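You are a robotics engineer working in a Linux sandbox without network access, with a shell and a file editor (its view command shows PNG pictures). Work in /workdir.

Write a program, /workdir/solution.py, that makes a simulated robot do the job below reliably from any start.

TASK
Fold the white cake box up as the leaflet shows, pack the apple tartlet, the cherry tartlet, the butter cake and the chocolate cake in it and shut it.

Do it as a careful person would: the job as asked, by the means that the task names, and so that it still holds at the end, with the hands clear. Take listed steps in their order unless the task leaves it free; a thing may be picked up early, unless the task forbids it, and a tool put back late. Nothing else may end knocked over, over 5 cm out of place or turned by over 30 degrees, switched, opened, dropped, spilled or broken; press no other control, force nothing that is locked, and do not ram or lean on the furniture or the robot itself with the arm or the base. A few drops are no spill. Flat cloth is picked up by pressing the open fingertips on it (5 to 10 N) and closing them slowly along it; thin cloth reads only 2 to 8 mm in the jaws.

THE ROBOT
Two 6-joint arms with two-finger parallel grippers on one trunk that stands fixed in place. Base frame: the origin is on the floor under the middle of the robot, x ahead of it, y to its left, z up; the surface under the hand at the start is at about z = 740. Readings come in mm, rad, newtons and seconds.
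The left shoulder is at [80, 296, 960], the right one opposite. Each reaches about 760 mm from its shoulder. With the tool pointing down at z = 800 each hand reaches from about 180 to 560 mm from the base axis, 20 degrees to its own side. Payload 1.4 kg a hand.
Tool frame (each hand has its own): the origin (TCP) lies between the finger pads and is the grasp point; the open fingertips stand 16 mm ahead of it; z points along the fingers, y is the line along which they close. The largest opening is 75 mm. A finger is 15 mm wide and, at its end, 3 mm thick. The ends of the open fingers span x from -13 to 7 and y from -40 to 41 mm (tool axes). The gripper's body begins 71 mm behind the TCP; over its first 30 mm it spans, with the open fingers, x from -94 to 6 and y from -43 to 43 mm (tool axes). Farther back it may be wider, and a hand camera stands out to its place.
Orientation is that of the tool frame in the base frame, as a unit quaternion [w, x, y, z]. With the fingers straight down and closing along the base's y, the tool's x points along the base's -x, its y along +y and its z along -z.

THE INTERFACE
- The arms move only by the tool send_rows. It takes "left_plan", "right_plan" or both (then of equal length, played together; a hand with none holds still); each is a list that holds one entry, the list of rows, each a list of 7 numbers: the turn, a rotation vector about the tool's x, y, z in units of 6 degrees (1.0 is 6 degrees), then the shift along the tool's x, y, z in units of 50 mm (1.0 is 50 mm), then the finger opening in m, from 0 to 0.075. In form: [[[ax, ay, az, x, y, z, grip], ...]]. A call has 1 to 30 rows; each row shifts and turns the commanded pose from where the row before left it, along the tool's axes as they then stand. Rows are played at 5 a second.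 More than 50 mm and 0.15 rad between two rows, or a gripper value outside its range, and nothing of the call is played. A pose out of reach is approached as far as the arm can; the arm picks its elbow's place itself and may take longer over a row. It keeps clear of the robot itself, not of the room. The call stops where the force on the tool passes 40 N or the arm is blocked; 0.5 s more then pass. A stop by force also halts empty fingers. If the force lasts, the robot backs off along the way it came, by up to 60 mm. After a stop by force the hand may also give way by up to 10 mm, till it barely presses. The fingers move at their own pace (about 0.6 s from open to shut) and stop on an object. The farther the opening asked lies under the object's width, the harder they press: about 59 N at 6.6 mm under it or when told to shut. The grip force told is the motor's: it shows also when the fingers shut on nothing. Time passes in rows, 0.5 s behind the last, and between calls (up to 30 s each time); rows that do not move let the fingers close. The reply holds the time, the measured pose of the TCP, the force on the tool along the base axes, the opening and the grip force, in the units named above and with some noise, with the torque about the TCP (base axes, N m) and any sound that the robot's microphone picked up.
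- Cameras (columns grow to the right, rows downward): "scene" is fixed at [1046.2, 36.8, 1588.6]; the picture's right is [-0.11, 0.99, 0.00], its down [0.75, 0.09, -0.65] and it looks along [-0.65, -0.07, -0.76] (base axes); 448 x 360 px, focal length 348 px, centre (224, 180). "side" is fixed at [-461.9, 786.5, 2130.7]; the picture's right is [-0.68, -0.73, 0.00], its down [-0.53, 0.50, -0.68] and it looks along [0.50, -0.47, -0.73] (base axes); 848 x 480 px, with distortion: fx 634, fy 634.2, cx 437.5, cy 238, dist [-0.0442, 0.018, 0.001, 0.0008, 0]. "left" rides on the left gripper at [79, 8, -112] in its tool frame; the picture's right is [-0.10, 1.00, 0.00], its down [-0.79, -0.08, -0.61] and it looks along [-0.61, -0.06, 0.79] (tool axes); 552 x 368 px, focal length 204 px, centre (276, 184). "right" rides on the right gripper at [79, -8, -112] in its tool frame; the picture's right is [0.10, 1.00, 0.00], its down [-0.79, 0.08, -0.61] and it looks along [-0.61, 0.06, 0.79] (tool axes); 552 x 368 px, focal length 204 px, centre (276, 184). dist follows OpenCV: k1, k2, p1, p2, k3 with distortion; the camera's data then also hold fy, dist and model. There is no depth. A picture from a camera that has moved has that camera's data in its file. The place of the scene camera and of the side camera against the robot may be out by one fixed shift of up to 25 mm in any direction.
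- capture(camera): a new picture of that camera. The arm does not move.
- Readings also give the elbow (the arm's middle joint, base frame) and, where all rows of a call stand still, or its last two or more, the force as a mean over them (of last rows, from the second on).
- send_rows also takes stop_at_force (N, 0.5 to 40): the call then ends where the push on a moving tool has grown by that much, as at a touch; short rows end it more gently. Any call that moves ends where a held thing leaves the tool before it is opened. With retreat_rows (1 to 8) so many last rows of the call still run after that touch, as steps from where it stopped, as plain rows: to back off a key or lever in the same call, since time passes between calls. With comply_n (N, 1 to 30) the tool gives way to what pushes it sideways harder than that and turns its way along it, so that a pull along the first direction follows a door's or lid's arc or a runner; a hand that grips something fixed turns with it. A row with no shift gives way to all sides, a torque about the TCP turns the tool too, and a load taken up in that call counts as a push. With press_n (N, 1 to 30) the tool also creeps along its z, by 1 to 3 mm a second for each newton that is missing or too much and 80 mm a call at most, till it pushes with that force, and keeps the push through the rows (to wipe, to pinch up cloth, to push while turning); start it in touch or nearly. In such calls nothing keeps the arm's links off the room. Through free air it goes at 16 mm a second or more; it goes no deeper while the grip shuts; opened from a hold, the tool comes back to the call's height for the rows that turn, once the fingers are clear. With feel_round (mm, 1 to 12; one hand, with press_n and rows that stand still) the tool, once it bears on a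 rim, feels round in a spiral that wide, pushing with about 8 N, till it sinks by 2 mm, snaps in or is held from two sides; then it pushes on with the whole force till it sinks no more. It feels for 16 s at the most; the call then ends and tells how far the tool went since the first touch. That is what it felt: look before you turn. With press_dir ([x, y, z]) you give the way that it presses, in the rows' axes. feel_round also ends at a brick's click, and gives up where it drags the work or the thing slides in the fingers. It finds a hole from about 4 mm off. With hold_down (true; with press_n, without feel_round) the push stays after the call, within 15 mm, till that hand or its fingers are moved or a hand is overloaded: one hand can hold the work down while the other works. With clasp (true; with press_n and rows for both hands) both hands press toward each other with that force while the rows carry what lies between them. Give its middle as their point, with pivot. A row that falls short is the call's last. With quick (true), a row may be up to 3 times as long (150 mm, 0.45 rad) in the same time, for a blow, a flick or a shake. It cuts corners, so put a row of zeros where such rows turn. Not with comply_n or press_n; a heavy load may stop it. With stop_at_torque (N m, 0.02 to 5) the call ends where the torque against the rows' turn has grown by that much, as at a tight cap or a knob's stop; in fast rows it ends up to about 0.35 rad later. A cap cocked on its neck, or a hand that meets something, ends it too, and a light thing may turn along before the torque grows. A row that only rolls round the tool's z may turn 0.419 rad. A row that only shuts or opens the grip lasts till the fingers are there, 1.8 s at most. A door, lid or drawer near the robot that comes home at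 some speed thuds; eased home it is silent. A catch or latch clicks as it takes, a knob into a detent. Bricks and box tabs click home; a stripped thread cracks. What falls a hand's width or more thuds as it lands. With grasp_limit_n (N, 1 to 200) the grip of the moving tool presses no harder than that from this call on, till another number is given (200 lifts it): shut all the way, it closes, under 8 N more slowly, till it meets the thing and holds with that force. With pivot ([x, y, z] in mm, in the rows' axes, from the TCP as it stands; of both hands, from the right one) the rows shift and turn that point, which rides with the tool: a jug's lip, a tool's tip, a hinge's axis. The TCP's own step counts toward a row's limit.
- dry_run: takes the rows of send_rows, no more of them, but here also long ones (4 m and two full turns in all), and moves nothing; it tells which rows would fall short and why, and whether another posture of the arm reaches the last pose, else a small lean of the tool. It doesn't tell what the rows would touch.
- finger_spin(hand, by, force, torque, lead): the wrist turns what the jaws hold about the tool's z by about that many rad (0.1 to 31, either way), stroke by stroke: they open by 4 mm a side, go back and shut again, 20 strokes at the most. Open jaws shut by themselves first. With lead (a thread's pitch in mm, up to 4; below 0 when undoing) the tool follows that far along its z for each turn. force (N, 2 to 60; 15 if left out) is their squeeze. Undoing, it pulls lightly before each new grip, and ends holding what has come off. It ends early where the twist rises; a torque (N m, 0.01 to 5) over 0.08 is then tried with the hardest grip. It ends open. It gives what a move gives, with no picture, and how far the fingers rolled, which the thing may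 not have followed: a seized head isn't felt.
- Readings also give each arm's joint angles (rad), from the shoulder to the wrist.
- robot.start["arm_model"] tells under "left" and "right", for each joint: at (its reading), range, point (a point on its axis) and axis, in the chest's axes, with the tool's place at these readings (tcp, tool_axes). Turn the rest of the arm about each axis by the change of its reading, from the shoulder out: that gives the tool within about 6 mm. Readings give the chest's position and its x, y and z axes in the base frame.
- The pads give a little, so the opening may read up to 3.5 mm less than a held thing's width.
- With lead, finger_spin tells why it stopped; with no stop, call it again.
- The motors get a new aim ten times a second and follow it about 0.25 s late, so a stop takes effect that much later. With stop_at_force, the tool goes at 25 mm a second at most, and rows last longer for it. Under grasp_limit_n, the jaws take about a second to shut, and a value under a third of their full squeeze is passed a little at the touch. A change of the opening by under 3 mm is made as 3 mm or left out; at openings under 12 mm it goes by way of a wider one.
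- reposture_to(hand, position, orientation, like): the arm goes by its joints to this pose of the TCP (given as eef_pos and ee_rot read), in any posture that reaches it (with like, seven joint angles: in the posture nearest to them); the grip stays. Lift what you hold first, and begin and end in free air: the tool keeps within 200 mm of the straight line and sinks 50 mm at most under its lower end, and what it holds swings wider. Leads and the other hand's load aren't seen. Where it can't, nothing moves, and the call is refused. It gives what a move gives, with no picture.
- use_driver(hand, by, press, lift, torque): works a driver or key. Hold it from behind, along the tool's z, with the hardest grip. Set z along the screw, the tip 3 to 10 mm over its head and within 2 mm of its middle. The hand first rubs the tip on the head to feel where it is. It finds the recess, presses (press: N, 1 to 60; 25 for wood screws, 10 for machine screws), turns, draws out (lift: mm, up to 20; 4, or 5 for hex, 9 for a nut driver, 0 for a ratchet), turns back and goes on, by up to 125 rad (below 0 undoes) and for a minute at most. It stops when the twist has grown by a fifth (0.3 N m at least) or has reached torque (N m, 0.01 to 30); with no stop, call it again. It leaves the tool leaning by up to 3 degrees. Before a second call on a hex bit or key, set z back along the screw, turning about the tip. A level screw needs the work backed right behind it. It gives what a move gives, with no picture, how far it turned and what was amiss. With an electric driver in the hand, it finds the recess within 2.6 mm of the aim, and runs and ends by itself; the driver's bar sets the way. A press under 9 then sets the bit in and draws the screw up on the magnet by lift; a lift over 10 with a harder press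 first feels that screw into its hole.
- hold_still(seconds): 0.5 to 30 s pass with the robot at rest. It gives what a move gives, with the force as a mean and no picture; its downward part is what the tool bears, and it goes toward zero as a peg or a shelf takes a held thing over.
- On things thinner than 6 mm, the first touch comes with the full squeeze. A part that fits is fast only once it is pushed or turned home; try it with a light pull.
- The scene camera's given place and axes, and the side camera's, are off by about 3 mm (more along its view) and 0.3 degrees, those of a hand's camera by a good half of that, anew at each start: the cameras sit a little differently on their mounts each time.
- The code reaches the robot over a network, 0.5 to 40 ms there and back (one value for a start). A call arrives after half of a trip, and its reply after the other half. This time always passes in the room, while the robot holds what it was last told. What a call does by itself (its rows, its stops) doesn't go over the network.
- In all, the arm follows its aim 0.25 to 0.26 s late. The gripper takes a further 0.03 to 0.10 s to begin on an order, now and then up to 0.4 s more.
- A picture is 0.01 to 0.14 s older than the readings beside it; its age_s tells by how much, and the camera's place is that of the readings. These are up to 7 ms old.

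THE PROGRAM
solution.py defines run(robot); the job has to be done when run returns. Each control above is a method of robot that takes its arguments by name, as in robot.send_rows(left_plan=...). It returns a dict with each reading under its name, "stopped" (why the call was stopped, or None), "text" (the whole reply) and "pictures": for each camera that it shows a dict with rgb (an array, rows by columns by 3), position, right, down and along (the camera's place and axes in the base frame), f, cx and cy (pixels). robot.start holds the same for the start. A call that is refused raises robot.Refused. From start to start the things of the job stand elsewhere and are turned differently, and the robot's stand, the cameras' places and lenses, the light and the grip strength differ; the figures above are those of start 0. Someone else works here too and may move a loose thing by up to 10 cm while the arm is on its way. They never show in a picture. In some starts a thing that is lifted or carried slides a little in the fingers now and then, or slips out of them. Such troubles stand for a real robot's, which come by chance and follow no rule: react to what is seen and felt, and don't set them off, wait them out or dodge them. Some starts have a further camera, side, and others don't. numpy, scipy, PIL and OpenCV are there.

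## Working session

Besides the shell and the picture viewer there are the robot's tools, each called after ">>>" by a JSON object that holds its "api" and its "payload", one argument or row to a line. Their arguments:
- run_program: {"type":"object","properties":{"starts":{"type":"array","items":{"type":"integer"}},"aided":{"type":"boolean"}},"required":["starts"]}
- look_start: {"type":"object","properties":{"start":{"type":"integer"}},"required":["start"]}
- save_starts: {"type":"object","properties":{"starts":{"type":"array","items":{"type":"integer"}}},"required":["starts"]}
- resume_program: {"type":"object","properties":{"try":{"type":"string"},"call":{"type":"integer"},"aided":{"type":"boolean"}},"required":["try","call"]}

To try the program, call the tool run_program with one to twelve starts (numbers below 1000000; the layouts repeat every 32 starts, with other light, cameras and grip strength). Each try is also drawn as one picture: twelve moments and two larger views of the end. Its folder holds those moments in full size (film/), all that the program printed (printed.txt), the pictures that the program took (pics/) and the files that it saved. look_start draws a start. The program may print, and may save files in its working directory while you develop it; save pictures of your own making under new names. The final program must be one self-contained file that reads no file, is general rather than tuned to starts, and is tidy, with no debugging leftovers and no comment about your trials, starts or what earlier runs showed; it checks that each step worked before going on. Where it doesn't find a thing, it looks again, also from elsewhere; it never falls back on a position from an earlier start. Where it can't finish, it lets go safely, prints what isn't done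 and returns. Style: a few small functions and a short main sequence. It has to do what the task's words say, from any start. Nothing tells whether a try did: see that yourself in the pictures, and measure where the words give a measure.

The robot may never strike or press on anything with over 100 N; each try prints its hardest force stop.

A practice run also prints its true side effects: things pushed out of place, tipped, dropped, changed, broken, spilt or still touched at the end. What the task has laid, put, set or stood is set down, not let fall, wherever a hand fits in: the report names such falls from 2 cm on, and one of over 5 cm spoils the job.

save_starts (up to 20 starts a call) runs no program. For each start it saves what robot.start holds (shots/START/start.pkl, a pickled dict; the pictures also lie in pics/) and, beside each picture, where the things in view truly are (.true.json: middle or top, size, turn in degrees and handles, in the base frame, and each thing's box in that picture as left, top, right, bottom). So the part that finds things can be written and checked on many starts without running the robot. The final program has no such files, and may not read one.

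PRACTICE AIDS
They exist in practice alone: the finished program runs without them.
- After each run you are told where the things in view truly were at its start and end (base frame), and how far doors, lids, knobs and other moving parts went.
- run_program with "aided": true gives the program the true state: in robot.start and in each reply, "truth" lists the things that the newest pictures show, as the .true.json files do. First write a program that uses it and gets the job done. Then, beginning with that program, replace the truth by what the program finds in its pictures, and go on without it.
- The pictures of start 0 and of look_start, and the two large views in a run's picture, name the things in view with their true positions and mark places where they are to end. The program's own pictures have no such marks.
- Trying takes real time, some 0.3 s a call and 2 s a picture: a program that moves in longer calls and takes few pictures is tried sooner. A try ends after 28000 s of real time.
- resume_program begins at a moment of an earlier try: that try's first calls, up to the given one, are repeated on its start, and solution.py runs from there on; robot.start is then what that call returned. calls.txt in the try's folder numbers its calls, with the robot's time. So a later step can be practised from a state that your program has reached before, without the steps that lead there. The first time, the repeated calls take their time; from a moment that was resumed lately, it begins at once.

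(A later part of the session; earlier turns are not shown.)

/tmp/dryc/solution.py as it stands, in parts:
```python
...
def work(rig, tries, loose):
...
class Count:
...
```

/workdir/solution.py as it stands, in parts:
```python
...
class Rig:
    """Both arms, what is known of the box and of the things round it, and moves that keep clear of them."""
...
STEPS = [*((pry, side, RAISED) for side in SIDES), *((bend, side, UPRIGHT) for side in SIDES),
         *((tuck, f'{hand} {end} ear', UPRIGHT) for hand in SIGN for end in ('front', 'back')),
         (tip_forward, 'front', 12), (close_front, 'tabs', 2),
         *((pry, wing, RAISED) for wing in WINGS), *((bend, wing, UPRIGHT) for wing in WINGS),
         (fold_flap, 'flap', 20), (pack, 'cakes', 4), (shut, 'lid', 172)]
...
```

```bash
cd /workdir && awk '$4!="send_rows"' runs/106_start3853/calls.txt | head -50 | tr '\n' ';'; echo; ls runs/106_start3853/pics | grep png | head -50 | tr '\n' ' '; echo; echo; awk '$4!="send_rows"' runs/106_start4183/calls.txt | awk '$2>680 && $2<1200' | tr '\n' ';'; echo; ls runs/106_start4183/pics | grep png | sed -n 45,140p | tr '\n' ' '; cat tools/m.py
```

```text
5 17.0 s capture;7 20.2 s capture;9 24.1 s capture;11 29.1 s capture;13 32.9 s capture;15 38.5 s capture;17 43.0 s capture;19 46.6 s capture;21 52.7 s capture;23 56.3 s capture;27 65.9 s capture;31 74.8 s capture;41 103.1 s capture;43 106.5 s capture;48 118.5 s capture;57 143.1 s capture;62 159.3 s capture;66 169.7 s capture;74 190.1 s hold_still;80 202.4 s capture;84 217.7 s capture;88 226.2 s capture;96 247.8 s hold_still;102 264.4 s capture;107 284.3 s capture;112 301.8 s capture;117 311.3 s capture;130 345.2 s capture;132 350.8 s capture;134 355.0 s capture;137 364.1 s capture;140 372.4 s capture;142 374.6 s capture;145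 384.3 s capture;149 393.7 s capture;161 426.5 s capture;164 434.8 s capture;166 437.0 s capture;170 447.3 s capture;173 455.9 s capture;176 459.0 s capture;179 469.7 s capture;183 479.1 s capture;194 507.8 s capture;196 513.2 s capture;198 517.2 s capture;200 523.2 s capture;202 532.8 s capture;204 535.8 s capture;208 546.6 s capture;
000_left.png 000_right.png 000_scene.png 000_side.png 007_right.png 009_right.png 012_right.png 015_right.png 017_right.png 020_left.png 022_left.png 025_left.png 028_left.png 030_left.png 036_right.png 041_left.png 055_left.png 057_left.png 064_right.png 075_right.png 082_left.png 087_right.png 104_left.png 109_right.png 114_left.png 130_left.png 136_right.png 142_left.png 148_right.png 163_right.png 165_right.png 167_right.png 171_left.png 174_left.png 176_left.png 180_left.png 184_right.png 197_right.png 201_right.png 203_right.png 207_left.png 210_left.png 214_left.png 217_left.png 221_right.png 233_right.png 236_right.png 238_right.png 240_left.png 242_left.png 

276 707.7 s capture;278 711.8 s capture;280 715.9 s capture;282 722.3 s capture;284 728.0 s capture;286 732.1 s capture;288 738.5 s capture;290 748.1 s hold_still;292 749.9 s capture;295 761.9 s capture;299 770.2 s capture;329 835.3 s capture;331 839.4 s capture;333 843.7 s capture;337 854.0 s capture;339 862.0 s capture;342 867.0 s capture;344 872.6 s capture;348 880.9 s capture;379 948.2 s capture;381 952.6 s capture;383 956.6 s capture;385 962.8 s capture;387 969.1 s capture;389 973.2 s capture;391 978.9 s capture;395 987.3 s capture;426 1053.3 s capture;428 1057.9 s capture;430 1062.1 s capture;432 1066.7 s capture;434 1074.8 s capture;436 1079.1 s capture;438 1084.5 s capture;442 1092.7 s capture;466 1146.3 s capture;469 1154.8 s capture;471 1157.9 s capture;474 1167.1 s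 capture;476 1175.5 s capture;478 1179.3 s capture;480 1184.9 s capture;484 1193.5 s capture;
256_left.png 260_right.png 266_left.png 280_left.png 282_left.png 287_right.png 322_right.png 324_right.png 326_right.png 328_left.png 330_left.png 333_left.png 335_right.png 339_right.png 342_left.png 346_right.png 378_right.png 380_right.png 382_right.png 386_left.png 389_left.png 392_left.png 394_left.png 398_right.png 430_right.png 432_right.png 434_right.png 437_left.png 439_left.png 441_left.png 443_left.png 447_right.png 479_right.png 481_right.png 483_right.png 485_left.png 488_left.png 490_left.png 492_left.png 496_right.png 521_right.png 524_right.png 526_right.png 529_left.png 531_left.png 533_left.png 535_left.png 540_right.png 573_right.png 575_right.png 577_right.png 579_left.png 581_left.png 583_left.png 585_left.png 589_right.png 617_right.png 619_right.png 621_right.png 623_left.png 625_left.png 627_left.png 630_left.png 634_right.png 664_right.png 666_right.png 668_right.png 670_right.png 672_right.png 677_right.png 679_right.png 681_right.png 683_right.png 685_right.png #!/usr/bin/env python3
# montage: m.py out cols scale files...   (file may be name:l,t,r,b  and/or end with @ to turn 180)
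import sys
from PIL import Image, ImageDraw
out,cols,sc=sys.argv[1],int(sys.argv[2]),float(sys.argv[3])
ims=[]
for f in sys.argv[4:]:
    t=f.endswith('@'); f=f.rstrip('@')
    n,_,c=f.partition(':')
    m=Image.open(n).convert('RGB')
    if c: m=m.crop(tuple(map(int,c.split(','))))
    if t: m=m.rotate(180)
    m=m.resize((int(m.width*sc),int(m.height*sc)),Image.LANCZOS)
    ImageDraw.Draw(m).text((3,3),n.split('/')[-1][:-4],fill=(255,255,0))
    ims.append(m)
w=max(m.width for m in ims);h=max(m.height for m in ims)
W=Image.new('RGB',(w*cols,h*((len(ims)+cols-1)//cols)))
for i,m in enumerate(ims): W.paste(m,((i%cols)*w,(i//cols)*h))
W.save('view/'+out+'.png')
```

```bash
cd /workdir && P=runs/106_start3853/pics; python3 tools/m.py out 3 0.8 $P/{087_right,104_left,109_right,114_left,163_right,171_left}.png; P=runs/106_start4183/pics; python3 tools/m.py out2 3 0.8 $P/{256_left,260_right,266_left,280_left,282_left,287_right,346_right,378_right,386_left}.png
```

```text
(no output)
```

View /workdir/view/out.png

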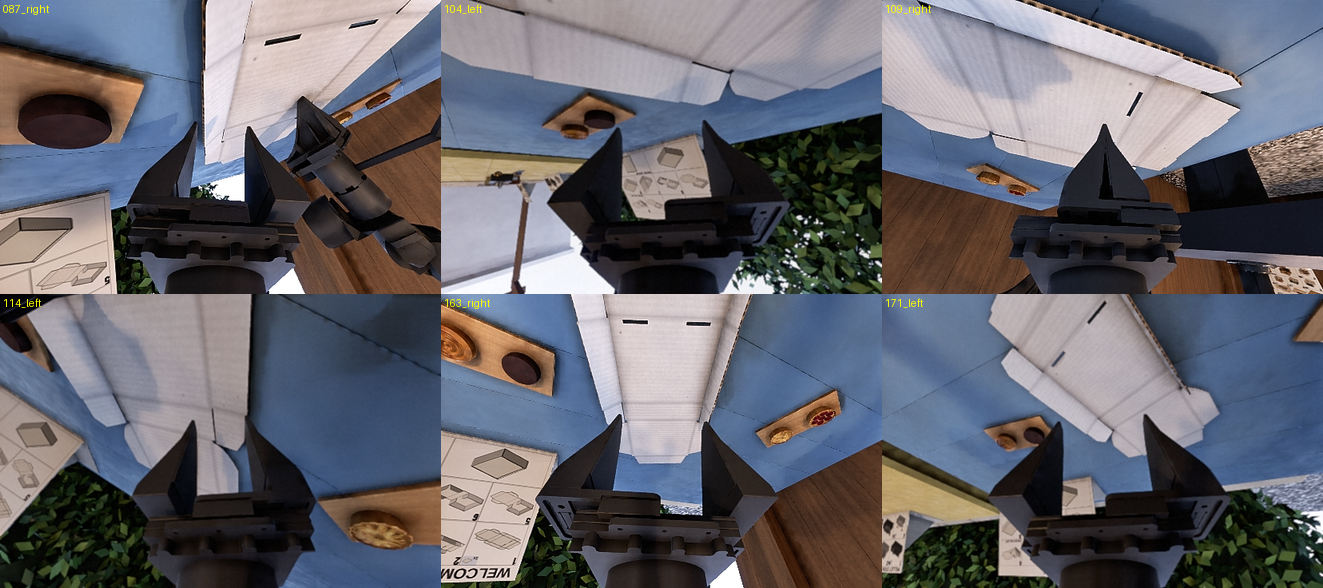

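View /workdir/view/out2.png

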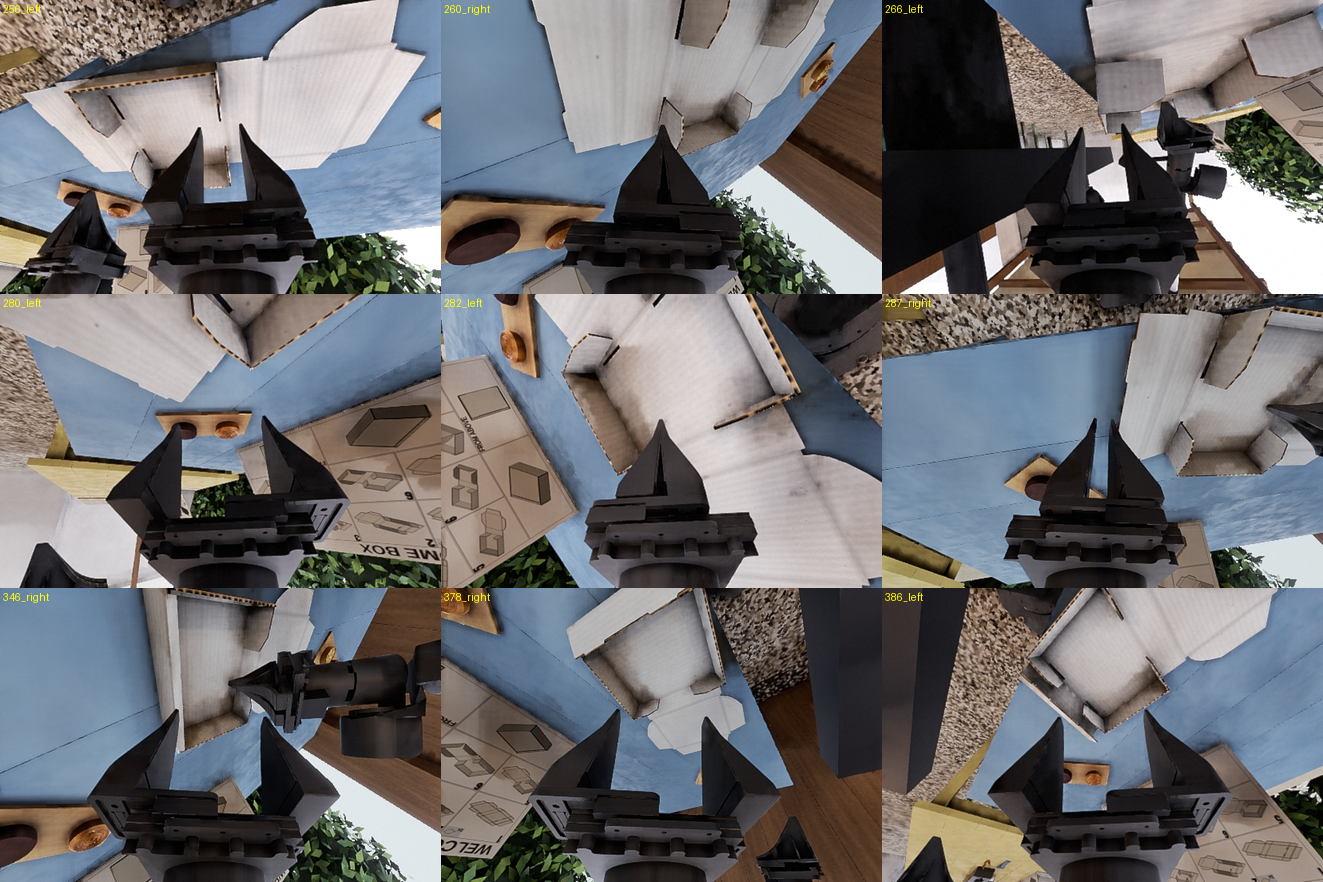

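```bash
cd /workdir && cat dev/main.py tools/b2.sh; sed -n 1,121p src/dbg.py | cut -c1-200; sed -n 66,94p src/d_vis.py
```

```text
def run(robot):
    work(Rig(Count(robot)), STEPS)
#!/bin/bash
cd /workdir; cat src/[a-k]_*.py src/dbg.py "$@" > solution.py; python3 -c "import solution"
import pickle
np.set_printoptions(precision=1, suppress=True, linewidth=190)
def log(*a):
    print(*[round(float(v), 1) if isinstance(v, (float, np.floating)) else v for v in a], file=open('log.txt', 'a'))
NAMES = {'front wall': 'front', 'wall top': 'top', 'inner wall': 'inner', 'back wall': 'back', 'lid flap': 'flap', 'right lid wing': 'right wing', 'left lid wing': 'left wing'}
def true_angles(tr):
    return {NAMES.get(t['name'][15:], t['name'][15:]): t['now'] for t in tr or [] if 'now' in t}
def true_box(tr):
    for t in tr or []:
        if t['name'] == 'white cake box': return np.array([*t['centre'], t['yaw'], t['tilt']])
def short(k): return ''.join(w[0] for w in k.split()) + ('' if ' ' in k else k[1:3])
def brief(a):
    return ' '.join(short(k) + f'={v:.1f}' for k, v in sorted(a.items()) if abs(v) > 1.6)
def record(rig, view, C, S, free, fit):
    n = rig.robot.calls
    pickle.dump(dict(pic=view.pic, C=C, S=S, free=free, angles=dict(rig.angles), truth=rig.truth, place=rig.place.copy(), pose=view.pose), open(f'look{n:03d}.pkl', 'wb'))
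    ta = true_angles(rig.truth)
    log(f'  look{n}', *getattr(view, 'stats', ()), *((fit[0], ' '.join(f"{short(k)}:{fit[2][k]:.0f}~{fit[3][k]:.0f}/{ta.get(k, 0):.0f}" for k in free if free[k] > 2.4 or abs(fit[2][k] - ta.get(k, fit[
def truth_now(rig, cam):
    rig.truth = rig.robot.capture(camera=cam).get('truth')
def peek(rig, tag, arm, cam=None):
    truth_now(rig, cam or arm.name); B = inv(rig.box)
    if tag.startswith('roll '):
        a = true_angles(rig.truth); P = apply(arm.true(), TIP + np.outer((1, -1), (arm.width / 2 + 2) * Y)); P = P[np.argsort(-apply(B, P)[:, 1])]
        return log('  ', tag, [round(a.get(n, 0)) for n in CHAIN], 'on wall', (apply(inv(panel_poses(rig.box, a)['inner']), P[0]) + (0, 171.5, 1.5))[1:], 'off', (apply(B @ arm.true(), TIP) - apply(B @
    a, c = apply(B @ arm.true(), TIP), apply(B @ arm.true(arm.aim), TIP)
    log(f' {rig.robot.calls}', tag, 'off', a - c, np.degrees(rotvec((B @ arm.true())[:3, :3] @ (B @ arm.true(arm.aim))[:3, :3].T)), 'F', B[:3, :3] @ arm.force, 'w', arm.width, rig.reply[arm.name + '_g
        '|', true_box(rig.truth), brief(true_angles(rig.truth)), *rig.robot.heard); rig.robot.heard.clear()
def save(rig, name):
    d = {k: v for k, v in rig.__dict__.items() if k not in ('robot', 'reply', 'view', 'last', 'eyes')}
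    d['arms'] = [a.__dict__ for a in rig.arms]; d['holder'] = rig.holder and rig.holder.name
    d['calls'] = rig.robot.calls
    pickle.dump(d, open(name + '.pkl', 'wb'))
    log('SAVED', name, 'at call', rig.robot.calls)
class Count:
    def __init__(self, robot, n=0):
        self.r, self.calls, self.start, self.Refused = robot, n, robot.start, robot.Refused
        self.heard = []
    def __getattr__(self, k):
        def f(**kw):
            self.calls += 1
            r = getattr(self.r, k)(**kw)
            self.heard += [f'{key}={v}' for key, v in r.items() if not key.startswith(('left', 'right', 'chest')) and key not in ('t', 'text', 'pictures', 'truth', 'stops so far', 'stopped') and v and
            return r
        return f
def load(robot, f):
    d = pickle.load(open('/workdir/runs/' + f + '.pkl', 'rb'))
    rig = Rig.__new__(Rig)
    rig.__dict__.update(d)
    rig.robot = robot and Count(robot, d['calls'])
    rig.arms = []
    for a in d['arms']:
        arm = Arm.__new__(Arm); arm.load = NO_LOAD; arm.white = np.zeros(3); arm.__dict__.update(a); rig.arms.append(arm)
    rig.holder = {a.name: a for a in rig.arms}.get(d['holder'])
    rig.__dict__.setdefault('tall', []); rig.__dict__.setdefault('low', list(d.get('things', {}).values())); rig.__dict__.setdefault('table', None)
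    for k, v in dict(doubt={}, tries=0, lost=False).items(): rig.__dict__.setdefault(k, v)
    start = pickle.load(open('/workdir/shots/0/start.pkl', 'rb')); rig.eyes = {}
    for arm in rig.arms:
        arm.__dict__.setdefault('beyond', arm.aim); rig.eyes[arm] = rig.view(Arm(start, arm.name), start)
    rig.reply = robot and robot.start; rig.__dict__.setdefault('force', 0)
    return rig
def true_things(rig, start):
    import json, glob
    th = {t['name']: t for f in glob.glob(f'/workdir/shots/{start % 32}/pics/*.true.json') for t in json.load(open(f))['things']}
    rig.place = np.array([*th['white cake box']['centre'][:2], th['white cake box']['yaw']])
    for pair in (('apple tartlet', 'cherry tartlet'), ('butter cake', 'chocolate cake')):
        a, b = (np.array(th[n]['centre'][:2]) for n in pair)
        rig.low.append(block(on_table(*(a + b) / 2, np.degrees(np.arctan2(*(b - a)[::-1]))), (-88, -48, 0), (88, 48, 28)))
def cheat(rig, cam='scene'):
    truth_now(rig, cam); a = true_angles(rig.truth); rig.angles.update(a); log('  cheat', true_box(rig.truth), brief(a))

def begin(robot):
    """A rig placed by the true positions of the layout that the start's truth matches."""
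    import json, glob
    rig = Rig(Count(robot))
    tb = true_box(robot.start['truth'])
    def dist(n):
        for f in glob.glob(f'/workdir/shots/{n}/pics/*.true.json'):
            b = true_box(json.load(open(f))['things'])
            if b is not None: return np.abs(b - tb).sum()
    rig.layout = min(range(32), key=dist)
    true_things(rig, rig.layout)
    return rig
def why(rig, option, others=()):
    arm, out = option[0], {}
    for i, (T, width, scene, *_) in enumerate(option[2]):
        q = arm.joints(T); fingers, hand, links, hull = arm.balls(q, width, T); body = np.r_[hand, links]; things = [*STAND, *rig.tall, *rig.low]
        sl = np.degrees(np.r_[np.minimum(q - arm.range[:, 0], arm.range[:, 1] - q), q[2] - 0.45])
        parts = {f'J{sl.argmin() + 1}': 2.5 * sl.min(), 'body-things': room(body, [TOP, *things]) - 5, 'body-box': room(body, scene[0]) - 5, 'fing-things': room(fingers, things) - 3, 'fing-box': 4 * r
                 'fing-table': 4 * (min(fingers[:, 2] - fingers[:, 3]) - TABLE + 7), 'self': apart(body[:len(HAND)], body[len(HAND) + 4:]) + 10, 'stand': room(hull, STAND) - 10}
        if len(others): parts.update({'other': apart(hull, others) - 15})
        for k, v in parts.items():
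            if v < out.get(k, (20,))[0]: out[k] = round(v), i
    return out
def whynot(rig, options, others=(), n=6):
    rows = [(o, why(rig, o, others)) for o in options]
    rows.sort(key=lambda r: -min([v[0] for v in r[1].values()], default=20))
    for o, w in rows[:n]: print(o[0].name, round(o[1], 1), w)
    return [r[0] for r in rows]
def note_views(rig, views):
    pickle.dump(dict(views=[(v.pic, v.pose) for v in views], place=rig.place, angles=rig.angles), open(f'views{rig.robot.calls:03d}.pkl', 'wb'))
    log('survey', rig.place, true_box(rig.truth), 'low', len(rig.low), 'tall', len(rig.tall))
def true_cakes(rig):
    B = inv(on_table(*true_box(rig.truth)[[0, 1, 3]])) if true_box(rig.truth) is not None else np.eye(4)
    return [(t['name'][:4], apply(B, t['centre']).round(), t.get('tilt')) for t in rig.truth or [] if t['name'].endswith(('tartlet', 'cake'))]
def note_cake(rig, view, top):
    pickle.dump(dict(pic=view.pic, pose=view.pose, truth=rig.truth, top=top), open(f'cake{rig.robot.calls:03d}.pkl', 'wb'))

def harmless(f):
    def g(*a, **k):
        try: return f(*a, **k)
        except Exception as e: log('DEBUG ERROR', f.__name__, repr(e))
    return g
record, peek, save, note_views, true_cakes, note_cake = map(harmless, (record, peek, save, note_views, true_cakes, note_cake))

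def work(rig, steps):
    left = list(itertools.dropwhile(lambda step: achieve(rig, step), steps))
    with contextlib.suppress(Trouble):
        rig.clear()
    for action, part, _ in left:
        print('Not done:', action.__name__.replace('_', ' '), part)

    def pixels(self, points, camera=None):
        """Where points lie in the picture, for the camera's own pose or another."""
        d = apply(inv(self.pose if camera is None else camera), points)
        return self.focus * d[..., :2] / np.maximum(d[..., 2:], 5.0) + self.centre

    def at(self, layer, points=GRID):
        """A layer of the picture as seen at points in the room; 0 outside the picture."""
        return sample(layer.astype(np.float32), np.clip(self.pixels(points), -9, 9e3), cv2.BORDER_CONSTANT)

    def silhouette(self, box, state, camera=None):
        return draw(self.shape, [[self.pixels(ring, camera) for ring in rings] for rings in faces(box, state)])

    def belies(self, camera, state):
        """Whether the bare table runs on unbroken across the box's outline, for a camera at that pose in the box's frame."""
        poses, bare = panel_poses(inv(camera), state), 0
        for name, P, out in self.outline(camera, state):
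            across = self.pixels(apply(poses[name], P), np.eye(4))[:, None] + out[:, None] * np.arange(-7, 6)[:, None]
            even = np.ptp(np.log(sample(self.rgb, across) + 8), axis=1).max(1) < 0.2
            bare += np.sum(even & (sample(np.float32(self.table), across).min(1) > 0.5))
        return bare > 9

    def telling(self, box, state, loose, camera):
        """How well a picture from that pose would show the loose panels move."""
        shapes = ([self.silhouette(box, {**state, name: state.get(name, 0) + by}, camera) for by in (-4, 4)] for name in loose)
        return np.mean([np.sqrt(np.sum(a != b)) for a, b in shapes])

    def search(self, place, state, within):
        """The places within a distance of this one where the box's shape fits the picture best, the best first."""
```

```bash
cd /workdir && cat > /tmp/part.py <<'E'
def run(robot):
    work(Rig(Count(robot)), STEPS[:10])
E
tools/b2.sh /tmp/part.py
```

```text
(no output)
```

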